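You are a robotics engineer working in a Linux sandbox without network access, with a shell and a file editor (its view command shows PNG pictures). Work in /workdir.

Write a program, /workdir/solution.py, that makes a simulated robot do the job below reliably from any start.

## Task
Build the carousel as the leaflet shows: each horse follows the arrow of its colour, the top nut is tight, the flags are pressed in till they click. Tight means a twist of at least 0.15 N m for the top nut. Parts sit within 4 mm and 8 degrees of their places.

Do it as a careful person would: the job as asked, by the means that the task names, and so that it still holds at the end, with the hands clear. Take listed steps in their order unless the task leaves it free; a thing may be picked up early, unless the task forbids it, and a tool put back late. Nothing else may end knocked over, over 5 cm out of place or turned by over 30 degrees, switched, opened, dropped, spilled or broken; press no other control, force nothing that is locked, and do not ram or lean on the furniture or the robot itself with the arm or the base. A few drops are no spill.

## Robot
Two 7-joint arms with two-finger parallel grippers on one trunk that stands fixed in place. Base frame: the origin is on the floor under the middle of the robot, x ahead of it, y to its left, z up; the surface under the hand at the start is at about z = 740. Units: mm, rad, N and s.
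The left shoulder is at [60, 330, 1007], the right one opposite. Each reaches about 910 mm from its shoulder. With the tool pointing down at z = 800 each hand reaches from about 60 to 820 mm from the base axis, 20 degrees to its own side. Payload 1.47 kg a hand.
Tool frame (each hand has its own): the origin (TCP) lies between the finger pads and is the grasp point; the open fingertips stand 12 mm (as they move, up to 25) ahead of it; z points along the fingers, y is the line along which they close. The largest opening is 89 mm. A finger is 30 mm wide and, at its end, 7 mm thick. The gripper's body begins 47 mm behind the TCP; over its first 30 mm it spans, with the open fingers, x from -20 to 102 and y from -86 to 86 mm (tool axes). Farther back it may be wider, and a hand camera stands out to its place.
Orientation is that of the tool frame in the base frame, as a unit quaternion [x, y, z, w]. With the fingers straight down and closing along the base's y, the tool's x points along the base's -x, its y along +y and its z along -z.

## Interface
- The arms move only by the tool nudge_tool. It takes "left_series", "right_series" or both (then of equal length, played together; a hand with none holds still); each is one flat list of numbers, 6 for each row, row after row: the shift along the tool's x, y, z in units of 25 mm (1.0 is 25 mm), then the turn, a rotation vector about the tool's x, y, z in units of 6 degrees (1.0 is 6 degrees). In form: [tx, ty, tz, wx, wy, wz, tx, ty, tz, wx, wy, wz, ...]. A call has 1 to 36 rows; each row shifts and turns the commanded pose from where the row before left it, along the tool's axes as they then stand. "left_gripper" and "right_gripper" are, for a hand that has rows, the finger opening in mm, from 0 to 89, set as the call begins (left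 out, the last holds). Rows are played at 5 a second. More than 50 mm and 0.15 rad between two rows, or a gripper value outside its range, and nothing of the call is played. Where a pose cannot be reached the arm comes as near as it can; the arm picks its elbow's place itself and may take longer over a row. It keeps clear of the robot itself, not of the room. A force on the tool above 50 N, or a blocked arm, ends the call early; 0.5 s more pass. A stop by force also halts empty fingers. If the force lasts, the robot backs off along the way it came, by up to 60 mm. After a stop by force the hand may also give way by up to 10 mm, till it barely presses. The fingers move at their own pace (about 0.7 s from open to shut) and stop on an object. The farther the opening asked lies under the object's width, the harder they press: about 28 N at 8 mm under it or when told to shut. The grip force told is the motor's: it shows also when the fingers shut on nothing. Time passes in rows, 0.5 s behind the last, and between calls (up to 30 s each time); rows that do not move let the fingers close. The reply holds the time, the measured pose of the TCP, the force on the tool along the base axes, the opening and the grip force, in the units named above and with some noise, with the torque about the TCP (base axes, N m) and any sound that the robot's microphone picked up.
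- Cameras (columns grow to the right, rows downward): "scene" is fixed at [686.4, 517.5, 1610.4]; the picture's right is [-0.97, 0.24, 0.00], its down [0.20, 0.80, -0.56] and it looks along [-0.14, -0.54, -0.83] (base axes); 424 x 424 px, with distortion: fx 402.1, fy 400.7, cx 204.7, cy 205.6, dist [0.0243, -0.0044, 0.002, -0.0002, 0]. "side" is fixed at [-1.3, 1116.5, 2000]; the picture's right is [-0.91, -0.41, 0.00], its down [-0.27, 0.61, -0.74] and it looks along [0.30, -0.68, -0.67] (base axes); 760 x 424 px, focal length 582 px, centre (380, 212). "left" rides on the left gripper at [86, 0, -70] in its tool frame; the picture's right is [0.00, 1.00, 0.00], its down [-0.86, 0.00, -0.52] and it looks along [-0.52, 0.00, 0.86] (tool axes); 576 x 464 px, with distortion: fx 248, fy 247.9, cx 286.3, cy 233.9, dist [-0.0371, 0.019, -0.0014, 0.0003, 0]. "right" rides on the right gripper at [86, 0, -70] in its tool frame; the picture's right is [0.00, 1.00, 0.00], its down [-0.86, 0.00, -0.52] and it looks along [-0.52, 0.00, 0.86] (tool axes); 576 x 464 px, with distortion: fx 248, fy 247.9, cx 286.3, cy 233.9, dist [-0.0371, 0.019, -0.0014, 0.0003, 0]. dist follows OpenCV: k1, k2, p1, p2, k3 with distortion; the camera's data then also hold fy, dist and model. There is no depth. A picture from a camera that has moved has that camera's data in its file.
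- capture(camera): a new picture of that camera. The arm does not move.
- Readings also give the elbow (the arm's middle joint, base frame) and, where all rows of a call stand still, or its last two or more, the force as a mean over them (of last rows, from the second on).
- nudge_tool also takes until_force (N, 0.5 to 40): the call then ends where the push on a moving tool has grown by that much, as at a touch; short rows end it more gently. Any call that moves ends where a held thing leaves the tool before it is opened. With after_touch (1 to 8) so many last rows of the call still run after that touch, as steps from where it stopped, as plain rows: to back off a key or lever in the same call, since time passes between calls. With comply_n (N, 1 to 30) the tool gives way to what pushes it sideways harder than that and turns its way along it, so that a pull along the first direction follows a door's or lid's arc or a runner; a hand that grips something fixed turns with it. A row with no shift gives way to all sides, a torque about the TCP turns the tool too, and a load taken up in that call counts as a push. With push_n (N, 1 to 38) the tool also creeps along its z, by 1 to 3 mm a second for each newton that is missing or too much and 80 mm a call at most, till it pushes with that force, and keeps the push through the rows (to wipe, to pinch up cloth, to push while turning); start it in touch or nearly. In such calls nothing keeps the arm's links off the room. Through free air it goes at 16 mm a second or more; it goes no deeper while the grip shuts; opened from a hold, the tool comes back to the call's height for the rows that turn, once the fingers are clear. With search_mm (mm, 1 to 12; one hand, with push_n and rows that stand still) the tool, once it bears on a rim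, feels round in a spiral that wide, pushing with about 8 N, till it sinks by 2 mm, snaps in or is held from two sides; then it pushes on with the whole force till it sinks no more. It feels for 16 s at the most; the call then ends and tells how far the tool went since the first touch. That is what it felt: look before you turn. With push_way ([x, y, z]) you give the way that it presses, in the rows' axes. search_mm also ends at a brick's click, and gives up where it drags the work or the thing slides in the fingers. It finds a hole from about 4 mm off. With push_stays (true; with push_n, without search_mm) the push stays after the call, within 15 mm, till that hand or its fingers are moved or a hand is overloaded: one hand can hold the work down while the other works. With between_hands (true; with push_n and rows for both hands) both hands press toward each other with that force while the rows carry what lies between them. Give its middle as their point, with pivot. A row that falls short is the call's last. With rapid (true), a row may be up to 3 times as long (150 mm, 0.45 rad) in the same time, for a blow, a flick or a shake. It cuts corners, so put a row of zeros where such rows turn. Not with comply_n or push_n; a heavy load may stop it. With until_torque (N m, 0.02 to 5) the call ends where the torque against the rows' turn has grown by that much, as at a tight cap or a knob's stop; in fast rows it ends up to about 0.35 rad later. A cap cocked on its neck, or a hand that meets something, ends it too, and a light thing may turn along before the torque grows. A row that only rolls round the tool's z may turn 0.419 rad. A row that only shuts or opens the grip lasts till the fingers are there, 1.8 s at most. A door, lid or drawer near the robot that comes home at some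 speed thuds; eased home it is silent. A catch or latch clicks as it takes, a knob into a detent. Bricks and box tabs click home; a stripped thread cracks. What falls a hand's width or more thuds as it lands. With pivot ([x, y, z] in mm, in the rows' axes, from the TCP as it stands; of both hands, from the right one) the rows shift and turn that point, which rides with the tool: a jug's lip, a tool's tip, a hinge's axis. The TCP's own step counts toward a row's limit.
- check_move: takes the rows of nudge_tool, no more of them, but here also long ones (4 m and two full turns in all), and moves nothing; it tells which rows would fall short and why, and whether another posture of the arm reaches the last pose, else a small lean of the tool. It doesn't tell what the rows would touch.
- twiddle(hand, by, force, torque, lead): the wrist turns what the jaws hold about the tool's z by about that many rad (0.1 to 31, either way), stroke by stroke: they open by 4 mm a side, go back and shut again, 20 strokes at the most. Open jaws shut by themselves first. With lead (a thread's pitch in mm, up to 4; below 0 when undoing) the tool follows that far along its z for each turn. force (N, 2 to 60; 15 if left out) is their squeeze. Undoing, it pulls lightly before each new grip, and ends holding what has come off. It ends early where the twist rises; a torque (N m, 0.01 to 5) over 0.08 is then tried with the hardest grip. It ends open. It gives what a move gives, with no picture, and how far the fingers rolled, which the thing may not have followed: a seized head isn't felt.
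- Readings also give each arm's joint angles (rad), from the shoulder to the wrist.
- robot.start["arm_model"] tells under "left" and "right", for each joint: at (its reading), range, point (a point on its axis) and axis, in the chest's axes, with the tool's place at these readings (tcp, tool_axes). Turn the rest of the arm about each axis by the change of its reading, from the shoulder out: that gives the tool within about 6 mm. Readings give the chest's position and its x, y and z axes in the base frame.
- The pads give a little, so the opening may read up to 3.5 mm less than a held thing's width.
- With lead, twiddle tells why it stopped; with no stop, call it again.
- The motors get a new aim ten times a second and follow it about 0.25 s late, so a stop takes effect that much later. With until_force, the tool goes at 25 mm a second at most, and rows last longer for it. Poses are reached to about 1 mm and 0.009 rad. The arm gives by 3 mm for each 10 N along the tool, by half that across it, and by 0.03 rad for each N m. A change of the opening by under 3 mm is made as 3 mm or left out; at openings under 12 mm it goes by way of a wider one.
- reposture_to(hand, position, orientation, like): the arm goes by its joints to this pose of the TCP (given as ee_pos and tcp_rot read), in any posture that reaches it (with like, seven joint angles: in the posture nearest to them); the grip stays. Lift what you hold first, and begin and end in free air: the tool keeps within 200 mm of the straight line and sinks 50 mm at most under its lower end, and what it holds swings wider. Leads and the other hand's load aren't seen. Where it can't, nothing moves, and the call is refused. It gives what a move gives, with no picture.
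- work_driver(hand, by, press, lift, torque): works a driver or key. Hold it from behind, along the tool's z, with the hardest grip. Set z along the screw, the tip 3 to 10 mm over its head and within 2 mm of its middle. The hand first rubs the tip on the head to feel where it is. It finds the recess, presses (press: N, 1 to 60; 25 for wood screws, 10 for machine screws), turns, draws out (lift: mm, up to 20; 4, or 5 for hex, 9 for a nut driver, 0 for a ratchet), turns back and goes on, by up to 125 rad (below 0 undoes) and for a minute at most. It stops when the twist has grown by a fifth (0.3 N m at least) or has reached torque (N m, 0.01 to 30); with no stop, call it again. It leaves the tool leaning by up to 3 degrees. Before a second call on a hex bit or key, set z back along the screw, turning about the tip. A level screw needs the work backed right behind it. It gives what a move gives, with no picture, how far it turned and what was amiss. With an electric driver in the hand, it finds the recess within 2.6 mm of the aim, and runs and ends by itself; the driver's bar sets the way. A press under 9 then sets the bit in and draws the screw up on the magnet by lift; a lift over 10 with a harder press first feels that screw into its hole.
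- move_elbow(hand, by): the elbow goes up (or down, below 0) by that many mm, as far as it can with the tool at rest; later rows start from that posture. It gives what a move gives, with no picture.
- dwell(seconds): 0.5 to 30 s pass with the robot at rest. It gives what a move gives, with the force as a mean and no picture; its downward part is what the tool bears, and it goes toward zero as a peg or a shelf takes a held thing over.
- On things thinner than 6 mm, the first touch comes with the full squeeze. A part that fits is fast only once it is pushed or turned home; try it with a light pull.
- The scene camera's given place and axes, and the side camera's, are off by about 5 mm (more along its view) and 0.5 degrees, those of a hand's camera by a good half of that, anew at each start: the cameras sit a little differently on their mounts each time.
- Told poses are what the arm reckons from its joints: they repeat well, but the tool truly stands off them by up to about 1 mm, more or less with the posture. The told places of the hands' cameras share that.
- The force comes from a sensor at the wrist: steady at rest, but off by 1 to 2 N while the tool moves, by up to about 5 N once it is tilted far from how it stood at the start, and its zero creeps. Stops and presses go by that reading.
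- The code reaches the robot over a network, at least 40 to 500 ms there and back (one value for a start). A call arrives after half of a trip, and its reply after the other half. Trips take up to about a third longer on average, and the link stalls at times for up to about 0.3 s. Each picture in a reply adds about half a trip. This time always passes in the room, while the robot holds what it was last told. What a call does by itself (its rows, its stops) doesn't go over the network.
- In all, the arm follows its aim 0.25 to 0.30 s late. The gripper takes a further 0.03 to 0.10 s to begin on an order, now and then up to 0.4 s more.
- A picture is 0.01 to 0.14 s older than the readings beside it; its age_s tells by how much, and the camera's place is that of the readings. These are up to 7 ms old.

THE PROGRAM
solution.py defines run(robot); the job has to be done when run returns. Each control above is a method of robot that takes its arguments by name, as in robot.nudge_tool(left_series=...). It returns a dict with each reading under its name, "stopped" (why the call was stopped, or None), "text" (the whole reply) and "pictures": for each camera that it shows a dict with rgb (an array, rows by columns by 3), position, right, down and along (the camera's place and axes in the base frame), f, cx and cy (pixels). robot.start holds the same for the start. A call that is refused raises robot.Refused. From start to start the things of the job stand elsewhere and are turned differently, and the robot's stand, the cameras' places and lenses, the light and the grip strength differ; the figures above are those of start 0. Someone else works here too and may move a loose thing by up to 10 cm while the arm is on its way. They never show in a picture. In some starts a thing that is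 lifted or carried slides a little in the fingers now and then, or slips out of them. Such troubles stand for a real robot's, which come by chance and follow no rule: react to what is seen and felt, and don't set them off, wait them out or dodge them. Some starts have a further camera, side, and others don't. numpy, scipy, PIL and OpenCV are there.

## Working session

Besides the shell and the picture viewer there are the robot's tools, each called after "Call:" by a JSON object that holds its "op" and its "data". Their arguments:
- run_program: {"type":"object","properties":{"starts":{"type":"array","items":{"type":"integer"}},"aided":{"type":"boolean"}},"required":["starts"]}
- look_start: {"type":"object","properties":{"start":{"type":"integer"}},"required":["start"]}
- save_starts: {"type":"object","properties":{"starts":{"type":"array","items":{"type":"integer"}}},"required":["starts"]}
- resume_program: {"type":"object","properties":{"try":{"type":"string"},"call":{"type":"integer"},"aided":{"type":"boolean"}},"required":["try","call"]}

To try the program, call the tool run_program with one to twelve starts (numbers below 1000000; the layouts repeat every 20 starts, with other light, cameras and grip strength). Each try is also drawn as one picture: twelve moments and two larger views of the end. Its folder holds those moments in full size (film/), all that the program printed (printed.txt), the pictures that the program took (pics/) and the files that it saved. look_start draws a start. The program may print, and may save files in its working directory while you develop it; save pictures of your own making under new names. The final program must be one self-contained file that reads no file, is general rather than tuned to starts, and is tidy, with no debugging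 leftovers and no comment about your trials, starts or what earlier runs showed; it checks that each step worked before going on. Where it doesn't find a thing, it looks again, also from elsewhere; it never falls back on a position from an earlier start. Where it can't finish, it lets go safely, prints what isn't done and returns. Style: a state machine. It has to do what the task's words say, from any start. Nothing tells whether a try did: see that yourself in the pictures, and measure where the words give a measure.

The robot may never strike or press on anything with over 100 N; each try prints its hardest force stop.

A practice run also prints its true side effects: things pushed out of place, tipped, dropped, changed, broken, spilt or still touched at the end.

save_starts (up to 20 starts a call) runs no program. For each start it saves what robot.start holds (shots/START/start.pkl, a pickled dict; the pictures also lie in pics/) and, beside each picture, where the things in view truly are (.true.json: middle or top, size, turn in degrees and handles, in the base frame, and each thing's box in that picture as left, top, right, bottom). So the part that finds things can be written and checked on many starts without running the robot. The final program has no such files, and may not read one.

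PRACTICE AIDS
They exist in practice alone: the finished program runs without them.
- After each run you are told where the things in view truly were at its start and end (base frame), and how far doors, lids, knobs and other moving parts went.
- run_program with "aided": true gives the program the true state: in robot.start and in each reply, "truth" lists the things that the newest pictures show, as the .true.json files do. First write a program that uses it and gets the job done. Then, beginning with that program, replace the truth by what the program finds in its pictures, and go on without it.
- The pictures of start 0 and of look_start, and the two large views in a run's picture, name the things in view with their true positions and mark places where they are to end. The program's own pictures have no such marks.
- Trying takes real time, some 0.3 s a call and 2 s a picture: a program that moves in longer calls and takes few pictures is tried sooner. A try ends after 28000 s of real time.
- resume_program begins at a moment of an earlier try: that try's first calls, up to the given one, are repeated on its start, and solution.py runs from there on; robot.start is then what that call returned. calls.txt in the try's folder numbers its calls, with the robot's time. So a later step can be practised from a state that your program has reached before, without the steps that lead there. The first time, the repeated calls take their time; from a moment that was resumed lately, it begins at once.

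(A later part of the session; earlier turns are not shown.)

```bash
cd /workdir; cat src/c_job.py
```

```text
# ---------------------------------------------------------------- the job

State = Enum("State", "CALIBRATE NEXT SURVEY APPROACH GRASP CARRY AIM INSERT TIGHTEN RELEASE CHECK "
                      "RECOVER PICK_UP SET_DOWN DRAG FINISH")

TOUCH = 3.5
SNUG, FIRM = 0.18, 0.25
PITCH = 1.25


class Step:
    """A part and its seat on the base.

    mouth is the height at which it first meets its mate, gap the height over that from which it is
    aimed, and facing the camera's bearing against the part's x (None if any will do). home is where the
    part stood at first, felt tells that it was felt to go home, and missed lists pinches that failed."""

    def __init__(self, part, seat, mouth=BASE.ROD, gap=12.0, facing=None):
        self.part, self.seat, self.mouth, self.gap, self.facing = part, seat, mouth, gap, facing
        self.on_rod = facing is None
        self.arm = self.home = None
        self.tries, self.felt, self.missed = Counter(), False, []

    def count(self, action, limit):
        """Counts a try at an action, and gives up beyond the limit."""
        self.tries[action] += 1
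        if self.tries[action] > limit:
            raise Trouble(f"cannot {action} the {self.part.name}")
        return self.tries[action]


def leaflet(arrows):
    """The steps in the leaflet's order, for these arrows by their angle on the base."""
    ring = (240, 300, 0, 60, 120, 180)
    steps = [Step(COLUMN, frame())]
    for angle in ring:
        colour, way = arrows[angle]
        seat = frame(polar(BASE.RING, angle, -BASE.SOCKET), angle + 90 * way)
        steps.append(Step(HORSES[colour], seat, mouth=0.0, gap=33.0, facing=-90 * way))
    canopy = COLUMN.height + DISC.THICK
    steps += [Step(DISC, frame(COLUMN.height * UP)), Step(ROOF, frame(canopy * UP)),
              Step(NUT, frame((canopy + ROOF.height) * UP))]
    for angle in ring:
        seat = frame(polar(DISC.RING, angle, canopy - FLAG.PEG), -90)
        steps.append(Step(FLAG, seat, mouth=canopy, gap=14.0, facing=180))
    return steps


def spots(centre, reach, z, pitch):
    """Level grid points about a centre, listed block by block."""
    points = grid(reach, int(2 * reach / pitch) + 1) + np.r_[centre[:2], z]
    return points[np.argsort(points[:, :2] // 36 @ [100, 1], kind="stable")]


def sightings(view, part, z, pitch=3.0):
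    """Where a view shows a part standing at that height, best first."""
    ahead = view.eye + view.camera[:3, 2] * [120, 120, 0]
    points = spots(ahead, 260, z, pitch)
    points = points[view.faces(points + 0.5 * part.height * UP)]
    return search(view, part, points, part.least) if len(points) else []


class Job:
    """base is the carousel's pose, marker the part by which it is seen, loose the parts still to fit, and
    stands the racks that they came on. found is the pose of the part in work before it is gripped,
    taken how it lay in the tool's frame when it was gripped, and grip how it lies now."""

    def __init__(self, robot):
        self.link = Link(robot)
        self.arms = [Arm(self.link, side) for side in ("right", "left")]
        self.base, self.marker = None, (BASE, frame())
        self.steps, self.done, self.loose, self.stands = None, [], {}, None
        self.found = self.taken = self.grip = self.erects = None

    def run(self, state=State.CALIBRATE):
        try:
            while state is not State.FINISH:
                try:
                    state = getattr(self, state.name.lower())()
                except Slipped:
                    state = State.RECOVER
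        except (Trouble, self.link.robot.Refused) as trouble:
            print("Stopped:", trouble)
            self.let_go()
        for arm in self.arms:
            arm.park()
        undone = ["the whole carousel"] if self.steps is None else [step.part.name for step in self.steps]
        print("Not done: " + ", ".join(undone) if undone else "The carousel is built.")

    # ------------------------------------------------------------ what the states share

    @property
    def step(self):
        return self.steps[0]

    @property
    def board(self):
        return self.base[2, 3] - BASE.HEIGHT

    @property
    def held(self):
        return self.arm.pose @ self.grip

    @property
    def height(self):
        """How far the lower end of the part in hand is over the platform."""
        return (self.held - self.base)[2, 3]

    def use(self, arm):
        for other in self.arms:
            if other is not arm:
                other.park()
        self.arm = arm

    def nearest_arms(self, place):
        return sorted(self.arms, key=lambda arm: apart(place, arm.shoulder))

    def lookouts(self, attempt):
        """Poses from which the arm in use sees its half of the table; others at each attempt."""
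        facing = (180, 240, 120, 0)[attempt % 4]
        for ahead, aside in ((520, 240), (650, 170)):
            middle = np.array([ahead, aside * self.arm.outward, 960])
            yield upright(middle + polar(25, facing), facing)

    def seat(self):
        """Where the part in hand belongs, in the nearest of the turns that are all the same."""
        seat = self.base @ self.step.seat
        off = yaw_of(self.held) - yaw_of(seat)
        period = self.step.part.period
        return seat @ frame(yaw=off - wrap(off, period) if period else off)

    def tool_for(self, height):
        """The tool's pose that holds the part over its seat, its end at that height over the platform."""
        return shifted(self.seat(), (height - self.step.seat[2, 3]) * UP) @ np.linalg.inv(self.grip)

    def check_hold(self):
        if self.arm.reading("opening") < 2:
            raise Slipped

    def locate(self, view):
        """Measures the carousel's pose anew. Tells whether the view allowed it."""
        part, seat = self.marker
        expected = self.base @ seat
        doubt = (3, 3, 0, 0, 0, 2)
        pose, agreeing = fit(view, part.outline, expected, doubt)
        guesses = [climb([view], part, expected, 12, 15)[1]] + [shifted(expected, shift) for shift in grid(3, 2)]
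        if agreeing < 60:
            far = search(view, part, spots(expected[:3, 3], 130, expected[2, 3], 5), part.least)
            guesses += [guess for _, guess in far[:1]]
        for guess in guesses:
            other, count = fit(view, part.outline, guess, doubt)
            if count > 1.1 * agreeing + 5:
                pose, agreeing = other, count
        if agreeing < 35:
            return False
        turn = wrap(yaw_of(pose) - yaw_of(expected), part.period)
        self.base = frame(pose[:3, 3], yaw_of(expected) + turn) @ np.linalg.inv(seat)
        return True

    def measure_grip(self, view):
        """Measures how the part lies in the fingers, where it may have slid or swung."""
        part, tool = self.step.part, self.arm.pose
        pinch = tool @ frame((0, 0, FINGERS - 12))
        best = 10
        for slide in range(0, 24, 4):
            for swing in (0, -3, 3, -6, 6) if part.slender else (0,):
                guess = pinch @ turned((0, swing, 0)) @ frame((0, 0, slide + 12 - FINGERS)) @ self.taken
                doubt = (1, 1, 1.5 if slide else 0.3, 0.7, 0.7, 0.5 if part.slender else 3 * bool(part.period))
                pose, agreeing = fit(view, part.outline, guess, doubt, pivot=pinch[:3, 3])
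                worth = agreeing * (0.88 if slide else 1) * (0.85 if swing else 1)
                if worth > best:
                    best, self.grip = worth, np.linalg.inv(tool) @ pose

    def sight(self, view, near, swing=180):
        """The pose of the step's part at or about a place, or None."""
        part = self.step.part
        value, pose = climb([view], part, near, 10, swing)
        if value < part.least:
            others = search(view, part, spots(near[:3, 3], 120, near[2, 3], 3), part.least)
            others = [other for _, other in others if apart(other, self.base) > BASE.RADIUS
                      and all(apart(other, twin) > 15 for twin in self.loose[part])]
            if not others:
                return None
            pose = others[0]
        doubt = (1, 1, 0, 0, 0, 5 * bool(swing)) if part.slender else (2, 2, 0.5, 0, 0, 5 * bool(part.period))
        return fit(view, part.outline, pose, doubt)[0]

    def tool_at(self, pose):
        """The tool's pose for taking the step's part where it stands."""
        part = self.step.part
        if self.step.on_rod:
            facing = -90 * self.step.arm.outward
            if part is COLUMN:
                facing += wrap(yaw_of(pose) + 7.5 - facing, 15)
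        else:
            facing = yaw_of(pose) + self.step.facing
        return upright(apply(pose, (part.lead, 0, part.hold)), facing)

    def hover_at(self, pose):
        """The tool's pose for sighting the step's part; a flag is seen from its broad side."""
        part = self.step.part
        hover = shifted(self.tool_at(pose), (part.height + FINGERS - part.hold + 18) * UP)
        if part is FLAG:
            ahead = bearing(pose[:3, 3] - self.step.arm.shoulder)
            hover = upright(hover[:3, 3], ahead + wrap(yaw_of(pose) + 90 - ahead, 180))
        return hover

    def detour(self, start, end):
        """Points that lead round the carousel's rod instead of over it."""
        axis = self.base[:3, 3]
        radius, begin = 45.0, bearing(start - axis)
        turn = wrap(bearing(end - axis) - begin)
        first, last = (np.degrees(np.arccos(min(1, radius / apart(point, axis)))) for point in (start, end))
        return [np.r_[(axis + polar(radius, begin + np.sign(turn) * angle))[:2], end[2]]
                for angle in np.arange(first, abs(turn) - last, 20)]

    def book(self, pose):
        """Counts the step as done, with its part at that pose."""
        step = self.steps.pop(0)
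        self.done.append(step)
        if step.part is DISC:
            self.marker = DISC, np.linalg.inv(self.base) @ pose
            for later in self.steps:
                if later.part is FLAG:
                    later.seat = self.marker[1] @ np.linalg.inv(step.seat) @ later.seat
        return State.NEXT

    def let_go(self):
        """Sets a part that is still in hand down where it came from, and clears the fingers."""
        arm = self.arm
        with suppress(Slipped, self.link.robot.Refused):
            if self.grip is not None and arm.reading("opening") > 2:
                home = self.found @ np.linalg.inv(self.grip)
                if arm.travel(shifted(home, 60 * UP), top=HIGH):
                    arm.move(home, pace=5, until_force=TOUCH)
            arm.grip(min(89, arm.reading("opening") + 12))
            arm.lift(40, pace=10)

    # ------------------------------------------------------------ what the states share when a part has gone astray

    def surroundings(self):
        """The parts that are where they should be, each with its pose."""
        return ([(BASE, self.base)] + [(step.part, self.base @ step.seat) for step in self.done]
                + [(part, pose) for part, poses in self.loose.items() for pose in poses])

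    def relief(self, floor, margin=2.0):
        points = [apply(pose, part.points) for part, pose in self.surroundings()]
        return Relief(np.concatenate(points + [self.stands]), min(floor, self.board), margin)

    def hunt(self, place):
        """The pose of the step's part, looked for about a place and then to either side of it, or None."""
        def look_over(middle, **options):
            self.use(self.nearest_arms(middle)[0])
            self.arm.rise()
            self.arm.grip(89)
            for view in self.arm.look_round(middle, CRUISE - 5, **options):
                hull.add(view, middle)

        for aside in (0, 170, -170):
            hull, middle = Hull(self.step.part, self.surroundings()), np.array([place[0], place[1] + aside, self.board])
            look_over(middle)
            share, pose = hull.find(middle, [arm.shoulder for arm in self.arms])
            if share > 0.42:
                look_over(apply(pose, hull.middle), turn=40, wider=60)
                share, pose = hull.refine(pose, either_end=True)
            if share > 0.5:
                return pose
        return None

    def settled(self, pose):
        """The pose of the step's part, set onto what bears it where the views cannot tell it from that."""
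        step, pose = self.step, trued(self.step.part, pose)
        bottom, seat = lowest(step.part, pose), self.base @ step.seat
        rises = [(at - pose)[2, 3] for at in (step.home, seat) if standing(pose) and apart(pose, at) < 5]
        rises = rises or [-self.relief(self.board).room(pose, step.part.points), self.board - bottom, TABLE - bottom]
        rise = min(rises, key=abs)
        return shifted(pose, rise * UP) if abs(rise) < (12 if standing(pose) else 4.5) else pose

    def ready(self, pose):
        """Tells whether the step's part can be taken at that pose as from its rack."""
        arm, tool = self.step.arm, self.tool_at(pose)
        return (standing(pose) and apart(tool, arm.shoulder) < SPAN + 35 * self.seated(pose)
                and self.relief(pose[2, 3]).room(tool, hand(self.step.part.width + 14)) > 1 and arm.reaches(tool))

    def seated(self, pose):
        seat = self.base @ self.step.seat
        return standing(pose) and apart(pose, seat) < 4.5 and abs((pose - seat)[2, 3]) < 4.5 + 12 * (self.step.part is NUT)

    def plan_pinch(self, pose):
        """The best way to take the step's part at a pose and the arm for it, or two Nones."""
        part, floor = self.step.part, lowest(self.step.part, pose)
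        for pinch in pinches(part, pose, self.relief(floor), self.relief(floor, 7)):
            if all(np.abs((pinch.tool - other) * [1, 1, 1, 0.02]).max() > 0.15 for other in self.step.missed):
                for arm in self.nearest_arms(pose):
                    if arm.reaches(pinch.tool, HIGH):
                        return pinch, arm
        return None, None

    def lay_downs(self):
        """The tool's poses that stand the part in hand on a free place, and those that lay it ready for that."""
        part, arm, relief = self.step.part, self.arm, self.relief(self.board, 7)
        angle = np.degrees(np.arctan2(self.grip[0, 2], -self.grip[2, 2]))
        tilts = [tilt for tilt in (angle, angle - np.copysign(90, angle))[::1 if self.erects else -1] if abs(tilt) < 62]
        places = [self.step.home[:3, 3]] * (part in (DISC, ROOF)) + list(islice(relief.clearings(), 8))
        turns = sorted(range(-165, 181, 30), key=lambda turn: abs(abs(turn) - 80))
        for tilt, place, turn in product(tilts, places, turns):
            tool = upright((0, 0, 0), bearing(place - arm.shoulder) + turn * arm.outward) @ turned((0, tilt, 0))
            pose = tool @ self.grip
            shift = place - np.r_[apply(pose, part.height / 2 * UP)[:2], lowest(part, pose)]
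            tool, pose = shifted(tool, shift), shifted(pose, shift)
            roomy = relief.room(tool, hand(part.width + 14)) > -0.8 * part.foot and relief.room(pose, part.points) > -2
< truncated lines 315-404 >
...hooses the nearest of the step's parts, and the arm for it."""
        if not self.steps:
            return State.FINISH
        step, poses = self.step, self.loose.get(self.step.part)
        if not poses:
            return State.SURVEY
        poses.sort(key=lambda pose: apart(pose, self.base))
        self.found = step.home = poses.pop(0)
        step.arm = self.nearest_arms(step.home)[0]
        return State.APPROACH

    def survey(self):
        """Looks the table over for the parts that are still to be fitted."""
        attempt = self.step.count("find", 4) - 1
        views = []
        for arm in sorted(self.arms, key=lambda arm: arm is not self.arm):
            self.use(arm)
            for pose in self.lookouts(attempt):
                arm.travel(pose)
                views.append(arm.look())
        wanted = [step.part for step in self.steps]
        taken, self.loose = [(BASE.RADIUS, self.base)], {}
        for part in (DISC, ROOF, COLUMN, HORSES["pink"], HORSES["teal"], NUT, HORSES["white"], FLAG):
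            if part not in wanted:
                continue
            rated = []
            for view in views:
                for _, pose in sightings(view, part, self.board + part.rest):
                    if all(apart(pose, other) > 12 for _, other in rated):
                        middle = pose[:3, 3] + 0.5 * part.height * UP
                        seeing = [view] + [other for other in views if other is not view and other.faces(middle)
                                           and apart(other.eye, pose) < 260]
                        pose = climb(seeing, part, pose, 3, 180)[1]
                        rated.append((np.mean([score(other, part, pose) for other in seeing]), pose))
            self.loose[part] = []
            for value, pose in sorted(rated, key=lambda item: -item[0]):
                free = all(apart(pose, other) > radius + 0.5 * part.radius for radius, other in taken)
                if free and value > 0.8 * part.least and len(self.loose[part]) < wanted.count(part):
                    self.loose[part].append(pose)
                    taken.append((part.radius, pose))
        if self.stands is None and any(self.loose.values()):
            self.stands = stands([(part, pose) for part, poses in self.loose.items() for pose in poses])
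        return State.NEXT

    def approach(self):
        """Goes over the part and sights it from close by."""
        self.use(self.step.arm)
        arm, pose = self.arm, self.found
        for _ in range(5):
            hover = self.hover_at(pose)
            if apart(hover, arm.aim) < 30 and abs(wrap(yaw_of(hover) - yaw_of(arm.aim))) < 30:
                arm.sweep(hover)
            elif not arm.travel(hover, opening=self.step.part.width + 14):
                break
            pose = self.sight(arm.look(), pose)
            if pose is None:
                break
            better = self.hover_at(pose)
            if apart(better, hover) < 5 and abs(wrap(yaw_of(better) - yaw_of(hover))) < 15:
                self.found = pose
                return State.GRASP
        return State.RECOVER

    def grasp(self):
        step, arm = self.step, self.arm
        part, attempt = step.part, step.count("take", 10)
        level, tool = arm.aim[2, 3], self.tool_at(self.found)
        arm.sweep(shifted(tool, (level - tool[2, 3]) * UP), opening=part.width + 14)
        pose = None if arm.move(tool, pace=5, until_force=6) else self.sight(arm.look(), self.found, 0)
        if pose is not None and apart(pose, self.found) < 4:
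            if apart(self.tool_at(pose), arm.pose) > 0.8:
                arm.move(shifted(tool, (pose - self.found)[:3, 3]))
            if abs(arm.grip(0) - part.width) < min(3.5, part.width - 2):
                self.grip = np.linalg.inv(arm.pose) @ pose
                self.grip[1, 3] = 0
                if not step.on_rod:
                    self.grip[:3, :3] = upright((0, 0, 0), step.facing)[:3, :3].T
                self.taken, step.felt = self.grip.copy(), False
                if part is NUT and self.seated(pose):
                    return State.TIGHTEN
                arm.lift(32, pace=8)
                return State.CARRY
            arm.grip(part.width + 14)
        arm.lift(level - arm.aim[2, 3])
        return State.APPROACH if attempt % 2 else State.RECOVER

    def carry(self):
        """Brings the part over its seat, clear of all that stands on the way."""
        step, arm = self.step, self.arm
        step.count("carry", 10)
        tallest = step.seat[2, 3] + step.part.height if not step.on_rod else step.mouth
        for clearance in (15, 10) if step.part is FLAG else (30, 20, 12):
            high = self.tool_for(tallest + clearance) @ frame((-55 * step.on_rod, 0, 0))
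            if arm.posture(high) is not None:
                break
        arm.lift((high - arm.aim)[2, 3])
        self.check_hold()
        arm.sweep(high, by=[] if step.on_rod else self.detour(arm.aim[:3, 3], high[:3, 3]))
        if apart(arm.pose, high) > 25:
            return State.CARRY
        before, view = self.base, arm.look()
        self.check_hold()
        if not self.locate(view):
            raise Trouble("the carousel is not to be seen")
        self.measure_grip(view)
        return State.AIM if apart(before, self.base) < 8 else State.CARRY

    def aim(self):
        """Sights the part against its seat from close over it, till a new look changes nothing."""
        step, arm = self.step, self.arm
        for _ in range(3):
            if arm.move(self.tool_for(step.mouth + step.gap), pace=5, until_force=TOUCH):
                return State.CARRY
            before, view = self.base, arm.look()
            self.check_hold()
            self.locate(view)
            self.measure_grip(view)
            if apart(before, self.base) > 8:
                return State.CARRY
            if np.linalg.norm((self.tool_for(step.mouth + step.gap) - arm.pose)[:3, 3] * [1, 1, 0.3]) < 1.5:
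                break
        return State.INSERT

    def insert(self):
        """Lowers the part till it touches. Further tries spiral outward from the aim."""
        step, arm = self.step, self.arm
        part, attempt = step.part, step.count("fit", 12)
        end = {NUT: step.mouth - 5, COLUMN: BASE.ROD + 9 - PALM - self.grip[2, 3]}.get(part, step.seat[2, 3])
        above = shifted(self.tool_for(step.mouth + 3), polar(0.6 * np.sqrt(attempt - 1), 137.5 * attempt))
        if not arm.move(above, pace=5, until_force=TOUCH):
            arm.trim(above, self.grip[:3, 3])
            pace, force = (5, TOUCH) if step.on_rod else (3, 2 * TOUCH)
            arm.lift(end - step.mouth - 6, pace=pace, until_force=force)
        self.check_hold()
        early = self.height - step.mouth
        if early > 2:
            self.taken[2, 3] = self.grip[2, 3] = self.grip[2, 3] + early
        elif self.gone_home():
            return State.TIGHTEN if part is NUT else State.RELEASE
        arm.lift(step.mouth + step.gap - self.height, pace=10)
        return State.AIM if attempt % 4 else State.CARRY

    def gone_home(self):
        """Tells whether the part has entered its mate. A peg on the rim feels for the hole first."""
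        step, arm, touched = self.step, self.arm, self.height
        if step.on_rod:
            return touched < step.mouth - (3 if step.part is NUT else 10)
        if step.part is not FLAG:
            if touched > step.seat[2, 3] + 2:
                arm.press(10, search_mm=3)
            return self.height < 0.5 * step.seat[2, 3]
        told = arm.press(26, search_mm=3)
        if "it sank" in told and "snap" not in told:
            return "snap" in arm.press(34, rows=15) or self.height < touched - 6
        return "snap" in told

    def pin(self, arm):
        """Presses the platform's edge to the mat with the other hand's shut fingers. Gives the way back."""
        angle = yaw_of(self.base) + 60 * round((120 * arm.outward - yaw_of(self.base)) / 60)
        sideways = upright((0, 0, 0), angle + 180) @ turned((0, 72, 0))

        def corner_at(radius, height):
            return shifted(sideways, self.base[:3, 3] + polar(radius, angle, height) - apply(sideways, (-15, 0, FINGERS)))

        way = [corner_at(190, 130), corner_at(110, 10), corner_at(70.5, 10)]
        arm.grip(6)
        if not arm.jump(way[0]) or arm.move(way[1], pace=25) or arm.move(way[2], pace=5, until_force=4):
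            raise Trouble("the other hand does not get to the base")
        arm.move(corner_at(70.5, -8), pace=2, until_force=3)
        arm.press(15, rows=10, push_way=(-UP @ sideways[:3, :3]).tolist(), push_stays=True)
        return way[::-1]

    def draw_up(self, zero):
        """Turns the nut on in short steps. Tells whether it then holds the twist."""
        twist = 0.0
        for _ in range(8):
            if twist > FIRM or self.arm.roll_room(1) < 8:
                break
            self.arm.screw(8, spin=4)
            twist = self.arm.reading("moment")[2] - zero
        return twist > SNUG

    def tighten(self):
        """Runs the nut down in long strokes of the wrist, while the other hand holds the base."""
        arm, helper = self.arm, next(other for other in self.arms if other is not self.arm)
        centre, lowest = apply(self.held, NUT.hold * UP), (self.base @ self.step.seat)[2, 3] + NUT.hold
        arm.aim, zero = arm.pose, arm.reading("moment")[2]
        way_back = self.pin(helper)
        try:
            for _ in range(16):
                angle = arm.roll_room(1)
                sink = np.clip(centre[2] - lowest, 0, PITCH * angle / 360)
                if arm.screw(angle, sink, until_torque=SNUG) and self.draw_up(zero):
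                    return State.RELEASE
                centre[2] -= sink
                arm.grip(NUT.width + 14)
                arm.screw(-arm.roll_room(-1))
                arm.aim = arm.pose
                arm.move(upright(centre, yaw_of(arm.aim)))
                if abs(arm.grip(0) - NUT.width) > 3.5:
                    raise Slipped
            self.grip = None
            raise Trouble("the top nut does not get tight")
        finally:
            helper.aim = helper.pose
            helper.lift(12, pace=4)
            helper.move(*way_back[1:], pace=20)
            helper.jump(helper.home)

    def release(self):
        part, arm = self.step.part, self.arm
        arm.grip(part.width + 11)
        arm.lift(part.height + FINGERS - part.hold + 25 + (60 if part is COLUMN else 0), pace=15)
        self.grip, self.step.felt = None, True
        return State.CHECK

    def check(self):
        """Looks whether the part sits where it belongs; if in doubt, from another side too."""
        step, arm = self.step, self.arm
        for attempt in range(3):
            if attempt:
                arm.sweep(arm.above(shifted(arm.aim, 0, 50 * arm.outward * UP)))
            view = arm.look()
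            self.locate(view)
            seat = self.base @ step.seat
            value, pose = climb([view], step.part, seat, 6, 12)
            if value > 0.7 * step.part.least and apart(pose, seat) < 4.5:
                break
        else:
            return State.RECOVER
        if step.part is DISC:
            pose = max((fit(view, DISC.outline, guess, (1, 1, 1, 0, 0, 3)) for guess in (seat, pose)),
                       key=lambda result: result[1])[0]
        return self.book(pose)

    def recover(self):
        """Looks for a part that is not where it should be, and chooses the way to get it back."""
        step, part = self.step, self.step.part
        step.count("get back", 12)
        self.grip = None
        pose = self.hunt(self.arm.pose[:3, 3])
        if pose is None:
            return State.SURVEY
        self.found, seat = self.settled(pose), self.base @ step.seat
        if self.seated(self.found):
            true = part not in (NUT, FLAG) and abs(wrap(yaw_of(pose) - yaw_of(seat), part.period)) < 5
            if step.felt or true or part is COLUMN:
                return self.book(seat)
        return State.APPROACH if self.ready(self.found) else State.PICK_UP

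    def pick_up(self):
        """Takes a part that has fallen over, or stands where it cannot be taken as from its rack."""
        step = self.step
        pinch, arm = self.plan_pinch(self.found)
        if pinch is None or len(step.missed) > 1:
            return State.DRAG
        self.use(arm)
        step.missed.append(pinch.tool)
        back = [shifted(pinch.tool, length * pinch.way + height * UP) for length, height in ((12, 0), (30, 0), (30, 80))]
        if not arm.travel(back[2], opening=pinch.opening):
            return State.PICK_UP
        floor = min(lowest(step.part, self.found), self.board)
        grazing = apply(pinch.tool, hand(pinch.opening))[:, 2].min() < floor + 3
        if not arm.move(back[1], back[0], pace=8, until_force=TOUCH):
            if arm.move(shifted(pinch.tool, -12 * grazing * pinch.way), pace=2, until_force=2.5):
                arm.lift(0.8)
        if (arm.pose - pinch.tool)[2, 3] < 12 and abs(arm.grip(0) - pinch.width) < min(3.5, pinch.width - 2):
            self.grip, self.erects = np.linalg.inv(pinch.tool) @ self.found, pinch.erects
            step.felt, step.missed = False, []
            arm.move(*back[1:], pace=8)
            return State.SET_DOWN
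        arm.grip(pinch.opening)
        arm.move(*back[1:], pace=15)
        return State.RECOVER

    def set_down(self):
        """Stands the part on a free place. From a pinch that does not allow it, lays it there instead."""
        arm = self.arm
        self.check_hold()
        if not any(arm.travel(shifted(tool, 110 * UP), top=HIGH) for tool in self.lay_downs()):
            raise Trouble(f"there is no room to set the {self.step.part.name} down")
        if not arm.lift(-98, pace=8, until_force=TOUCH):
            if self.erects and isinstance(self.step.part, Horse):
                self.straighten()
            arm.lift(-22, pace=2, until_force=2.5)
        arm.grip(min(89, arm.reading("opening") + 15))
        arm.move(arm.aim @ frame(-45 * UP), pace=10)
        arm.lift(90)
        return State.RECOVER

    def drag(self):
        """Draws a part that the fingers cannot straddle into the open, under their shut tips."""
        self.step.missed = []
        for tool, shift, arm in self.drags():
            self.use(arm)
            if arm.travel(shifted(tool, 110 * UP), opening=0):
                break
        else:
            raise Trouble(f"the {self.step.part.name} lies where the fingers do not get at it")
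        if arm.lift(-95, pace=8, until_force=TOUCH) or arm.lift(-35, pace=2, until_force=2.5):
            arm.move(shifted(arm.aim, shift), pace=3, push_n=3, push_way=(-UP @ tool[:3, :3]).tolist(), until_force=12)
        arm.aim = arm.pose
        arm.lift(110, pace=15)
        return State.RECOVER


def run(robot):
    Job(robot).run()
```

```bash
cd /workdir; sed -n 312,408p src/c_job.py; cat dev/tail.py
```

```text
            shift = place - np.r_[apply(pose, part.height / 2 * UP)[:2], lowest(part, pose)]
            tool, pose = shifted(tool, shift), shifted(pose, shift)
            roomy = relief.room(tool, hand(part.width + 14)) > -0.8 * part.foot and relief.room(pose, part.points) > -2
            if roomy and arm.reaches(tool, HIGH):
                if self.ready(pose) if standing(pose) else getattr(self.plan_pinch(pose)[0], "erects", False):
                    yield tool

    def straighten(self):
        """Measures how a horse leans in the pinch, and turns the hand till it is upright."""
        view, pinch = self.arm.look(), self.arm.pose @ frame((0, 0, FINGERS - 4))
        guesses = [pinch @ turned((0, swing, 0)) @ np.linalg.inv(pinch) @ self.held @ frame(slide * UP)
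                   for swing, slide in product((0, -3, 3), (0, -3, 3))]
        fits = [fit(view, self.step.part.outline, guess, (1, 1, 3, 3, 3, 2), pivot=pinch[:3, 3]) for guess in guesses]
        pose, agreeing = max(fits, key=lambda result: result[1])
        if agreeing > 25:
            lean = np.degrees(np.cross(pose[:3, 2], UP) @ pinch[:3, 1])
            self.arm.move(self.arm.aim @ turned((0, lean, 0)))

    def drags(self):
        """The tool's poses on top of the part, each with a shift that draws it into the open and an arm for it."""
        part, relief = self.step.part, self.relief(lowest(self.step.part, self.found))
        points = apply(self.found, part.points)
        shifts = [polar(length, heading) for length, heading in product((30, 60, 110, 170), range(0, 360, 10))]
        shifts.sort(key=lambda shift: -relief.gain(points, shift))
        for shift, along in product(shifts[:30], (0.45, 0.8, 0.15)):
            near = points[np.hypot(*(points - apply(self.found, along * part.height * UP)).T[:2]) < 6]
            top = near[near[:, 2] > near[:, 2].max() - 1].mean(0)
            path = line(0 * shift, shift, int(np.linalg.norm(shift) / 10) + 1)
            for tilt, facing in product((0, 25, -25, 45), range(0, 360, 30)):
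                tool = upright(top, facing) @ turned((0, tilt, 0)) @ frame((13 * np.sign(tilt), 0, -FINGERS))
                if all(relief.room(shifted(tool, step), hand(0)) > 0 for step in path):
                    for arm in self.nearest_arms(top):
                        if arm.reaches(tool) and arm.reaches(shifted(tool, shift)):
                            yield tool, shift, arm

    # ------------------------------------------------------------ the states

    def calibrate(self):
        """Each camera circles the base, to find its own seat, the base and the arrows."""
        for _ in range(3):
            self.base = None
            views = [self.circle(arm) for arm in self.arms]
            if all(views):
                break
        else:
            raise Trouble("the views of the base do not agree")
        pose = self.base
        arrows = {angle: BASE.arrow(views[-1], pose, angle) for angle in range(0, 360, 60)}
        front = min((angle for angle in arrows if arrows[angle][0] == "pink"),
                    key=lambda angle: abs(wrap(yaw_of(pose) + angle)), default=0)
        self.base = pose @ frame(yaw=front)
        self.steps = leaflet({angle: arrows[(angle + front) % 360] for angle in arrows})
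        return State.NEXT

    def circle(self, arm):
        """Takes four views of the base and fits the arm's camera to them. Gives them if they agree."""
        self.use(arm)
        rough = self.find_base() if self.base is None else self.base
        arm.aim, arm.offset = shifted(arm.aim, arm.offset), np.zeros(3)
        views, poses = [], []
        for view in arm.look_round(rough[:3, 3]):
            value, pose = climb([view], BASE, rough, 15, 15)
            if value < BASE.least:
                return None
            if not views:
                arm.cast = view.cast_at(apply(pose, arc(66, 0, 0, 175, 10)))
            views.append(view)
            poses.append(fit(view, BASE.outline, pose, (5, 5, 5, 0, 0, 3))[0])
        if len(views) < 3:
            return None
        mount, pose, error = calibrate(views, poses)
        if self.base is None:
            self.base = pose
        offset = (pose - self.base)[:3, 3]
        if error > 0.4 or np.linalg.norm(offset) > 6:
            return None
        arm.mount, arm.offset, arm.aim = mount, offset, shifted(arm.aim, -offset)
        for view in views:
            view.remount(mount, -offset)
        return views

    def find_base(self):
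        for attempt in range(3):
            middle = upright((540, 60 * self.arm.outward, 985), 180)
            for pose in ([] if attempt else [middle]) + list(self.lookouts(attempt)):
                self.arm.travel(pose)
                seen = sightings(self.arm.look(), BASE, TABLE + 28, 6)
                if seen:
                    return seen[0][1]
        raise Trouble("the base is not to be seen")

    def next(self):
        """Chooses the nearest of the step's parts, and the arm for it."""
        if not self.steps:
            return State.FINISH
        step, poses = self.step, self.loose.get(self.step.part)
        if not poses:


# ======== DEV TAIL
import pickle, io, base64, time, traceback
np.set_printoptions(precision=2, suppress=True, linewidth=220)
_LOG = open("log.txt", "w"); _N = [0]; _FITS = []; _SEEN = {}; _TRUTH = []; _STATE = [None]; _HUNTS = []; _VIEWS = []
def log(*a): print(*a, file=_LOG, flush=True)
def P(p): return f"{p[:3,3]} y{yaw_of(p):.1f} l{np.degrees(p[:2,2])}"
_PARTS = {p.name: p for p in (BASE, COLUMN, DISC, ROOF, NUT, FLAG, *HORSES.values())}
_call = Link.call
def _logged(self, control, **k):
    try:
        r = _call(self, control, **k)
    except Exception as e:
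        log("REFUSED", control, e); raise
    _N[0] += 1
    h = k.get("hand") or k.get("camera") or ("left" if "left_series" in k else "right")
    if control == "capture":
        log(f"#{_N[0]} PIC {h}")
        if "truth" in r and JOB[0].steps:
            j = JOB[0]; at = j.arm.pose[:3, 3]
            _TRUTH.extend(r["truth"])
            for t in r["truth"]:
                c = t.get("centre") or t.get("top")
                if apart(c, at) < 45 and _STATE[0] != "RECOVER": log("      T", t["name"], c, t.get("yaw"), t.get("tilt"))
            for t in r["truth"]:
                c = np.array(t.get("centre") or t.get("top")); seen = _SEEN.setdefault(t["name"], [])
                if min([np.linalg.norm(c - o) for o in seen] + [999]) > 12:
                    if _N[0] > 30 and apart(c, at) > 45 and apart(c, j.base) > 80: log("      MOVED", t["name"], c, t.get("yaw"), t.get("tilt"))
                    if c[2] < 830: seen.append(c)
    else:
        R = Rotation.from_quat(r[h + "_tcp_rot"]).as_matrix()
        o = {a: b for a, b in k.items() if not a.endswith("series") and a not in ("hand", "position", "orientation", "like", "push_way")}
        x = [e for e in r["text"].split("\n") if "joints allow" not in e and not e.startswith(("left_", "right_", "chest", "time_s", "stops so", "stopped in", "truth"))]
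        log(f"#{_N[0]} {r['time_s']} {control[:4]} {h[0]} n{len(k.get(h + '_series', [])) // 6}", o or "", r[h + "_ee_pos"], f"b{bearing(R[:, 0]):.1f}", np.degrees(-R[:2, 2]).round(1), "F", r[h + "_contact_force"], "Mz", r[h + "_moment"][2], "op", r[h + "_opening"],
            "q7", r[h + "_joint angles"][6], ("STOP " + r["stopped"][r["stopped"].find("):") + 3:][:60]) if r["stopped"] else "", x or "")
    return r
Link.call = _logged
_fit, _climb = fit, climb
def fit(view, outline, pose, doubt, prior=None, pivot=None):
    p, k = _fit(view, outline, pose, doubt, prior, pivot)
    name = outline.__self__.name
    if traceback.extract_stack(limit=2)[0].name in ("measure_grip", "locate", "<listcomp>", "straighten"):
        _TRIED.append((k, name, p, view.camera)); return p, k
    log("   fit", name, k, P(p), "d", (p - pose)[:3, 3]); _FITS.append((_N[0], name, p, view.camera, k))
    return p, k
def climb(views, part, pose, reach, swing):
    v, p = _climb(views, part, pose, reach, swing)
    if traceback.extract_stack(limit=2)[0].name not in ("search", "survey", "locate"):
        log("   climb", part.name, round(v, 2), P(p), "d", (p - pose)[:3, 3]); _FITS.append((_N[0], part.name, p, views[0].camera, -v))
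    return v, p
_TRIED = []
def _multi(fn, get):
    f = getattr(Job, fn)
    def g(self, view, **k):
        _TRIED.clear(); before = get(self); r = f(self, view, **k); p = get(self)
        ks = [t[0] for t in _TRIED]; m = min(_TRIED, key=lambda t: np.abs(t[2] - p).sum())
        extra = f"grip {self.grip[:3,3]} sw {np.degrees(self.grip[:2,2])}" if fn == "measure_grip" else r
        log("  ", fn, m[1], m[0], f"(first {ks[0]} max {max(ks)})", P(p), "d", (p - before)[:3, 3], extra); _FITS.append((_N[0], m[1], p, view.camera, m[0]))
        return r
    setattr(Job, fn, g)
_multi("measure_grip", lambda j: j.held); _multi("locate", lambda j: j.base @ j.marker[1])
def _ax(p): return f"{p[:3,3].round()} ax{np.degrees(np.arccos(min(1, p[2,2]))):.0f}@{bearing(p[:3,2]):.0f} y{yaw_of(p):.0f}"
def _tl(t): return f"{t[:3,3].round()} tilt{lean_of(t):.0f}@{bearing(-t[:3,2]):.0f} cam{yaw_of(t):.0f}"
def _after(cls, fn, say):
    f = getattr(cls, fn)
    def g(self, *a, **k):
        t = time.process_time(); r = f(self, *a, **k); s = say(self, r, *a)
        if s: log("  >", fn, s, f"{time.process_time() - t:.0f}s")
        return r
    setattr(cls, fn, g)
def _hulled(h, r, *a):
    name = {"column": "striped column", "roof": "striped roof", "flag": "flag peg"}.get(h.part.name, h.part.name)
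    c = apply(r[1], (7 * (h.part is FLAG), 0, h.part.height / 2))
    tr = [t for t in _TRUTH[-150:][::-1] if t["name"] == name and all(k is not h.part or apart(t["centre"], p) > 10 or t.get("tilt", 0) > 5 for k, p in h.known)]
    t = tr[0] if tr else None
    _HUNTS.append(dict(n=_N[0], part=h.part.name, known=[(k.name, p) for k, p in h.known], views=_VIEWS[-len(h.sights):], share=r[0], pose=r[1], truth=t, board=JOB[0].board)); pickle.dump(_HUNTS, open("hunts.pkl", "wb"))
    return f"{r[0]:.2f} {_ax(r[1])}" + (f" TRUE {t['centre']} tilt {t.get('tilt', 0)} err {(c - t['centre']).round()}" if t else "")
_after(Hull, "add", lambda h, r, v, place: _VIEWS.append((_N[0], v.camera, JOB[0].arm.cast, place)))
_after(Hull, "find", _hulled); _after(Hull, "refine", _hulled)
_after(Job, "settled", lambda j, r, p: _ax(r))
_after(Job, "plan_pinch", lambda j, r, p: _STATE[0] == "PICK_UP" and (f"{r[1].side} {_tl(r[0].tool)} m{r[0].merit:.0f} op{r[0].opening} erects {r[0].erects} grip {(np.linalg.inv(r[0].tool) @ p)[:3,3].round()}" if r[0] else "NONE"))
_after(Arm, "travel", lambda a, r, p: _STATE[0] in ("SET_DOWN", "DRAG", "PICK_UP") and f"{r} {_tl(p)}")
def _straight(j, r):
    k, _, p, cam = max(_TRIED[-9:], key=lambda t: t[0]); _FITS.append((_N[0] - 1, j.step.part.name, p, cam, k))
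    t = [t for t in _TRUTH[-30:] if t["name"] == j.step.part.name and apart(t["centre"], p) < 15][-1:]
    return f"{[t[0] for t in _TRIED[-9:]]} {P(p)} true {t and (t[0]['centre'], t[0]['tilt'])}"
_after(Job, "straighten", _straight)
class _Pk(pickle.Pickler):
    def persistent_id(s, o):
        if isinstance(o, Part): return "P" + o.name
        if isinstance(o, Link): return "L"
        if isinstance(o, Arm): return "A" + o.side
        if o is Step: return "S"
JOB = [None]; _STATES = {}
def _dump(job, name):
    f = io.BytesIO(); _Pk(f).dump((name, {k: v for k, v in job.__dict__.items() if k != "steps"}, [s.__dict__ for s in job.steps or []], [a.__dict__ for a in job.arms]))
    _STATES[_N[0]] = f.getvalue(); pickle.dump(_STATES, open("states.pkl", "wb")); pickle.dump(_FITS, open("fits.pkl", "wb"))
def _wrap(name):
    f = getattr(Job, name.lower())
    def g(self):
        _STATE[0] = name; _dump(self, name); log(f"== {name} after #{_N[0]}", self.step.part.name if self.steps else "", len(self.steps or []))
        if STOP and self.steps is not None and STOP(name, self): raise SystemExit
        r = f(self)
        if name == "SURVEY":
            for p, l in self.loose.items(): log("   ", p.name, [(round(q[0, 3]), round(q[1, 3]), round(yaw_of(q))) for q in l])
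        if name == "CALIBRATE" and self.base is not None:
            log("   ", P(self.base))
            for a in self.arms: log("    cast", a.side, a.cast, "mount", a.mount, "offset", a.offset)
        return r
    setattr(Job, name.lower(), g)
for _s in State:
    if hasattr(Job, _s.name.lower()): _wrap(_s.name)
RESUME = STOP = None
def run(robot):
    t = time.time()
    try:
        if RESUME is None:
            JOB[0] = job = Job(robot); PATCH(job); job.run()
        else:
            _N[0] = RESUME[0]; link = Link(robot); arms = {s: Arm.__new__(Arm) for s in ("right", "left")}
            class U(pickle.Unpickler):
                def persistent_load(s, i): return _PARTS[i[1:]] if i[0] == "P" else link if i == "L" else Step if i == "S" else arms[i[1:]]
            name, d, steps, ad = U(io.BytesIO(base64.b64decode(RESUME[1]))).load()
            JOB[0] = job = Job.__new__(Job); job.__dict__.update(d); job.steps = []
            for s in steps:
                job.steps.append(Step(s["part"], s["seat"])); job.steps[-1].__dict__.update(s)
            for a in ad: arms[a["side"]].__dict__.update(a)
            for a in job.arms:
                if np.abs(a.aim - a.pose).max() > 5: a.aim = a.pose
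            PATCH(job)
            job.run(State[name])
    except SystemExit:
        print("dev stop")
    finally:
        pickle.dump(_FITS, open("fits.pkl", "wb")); print("calls", _N[0], "real", round(time.time() - t), "sim", JOB[0].link.readings["time_s"])
def PATCH(job): pass
```

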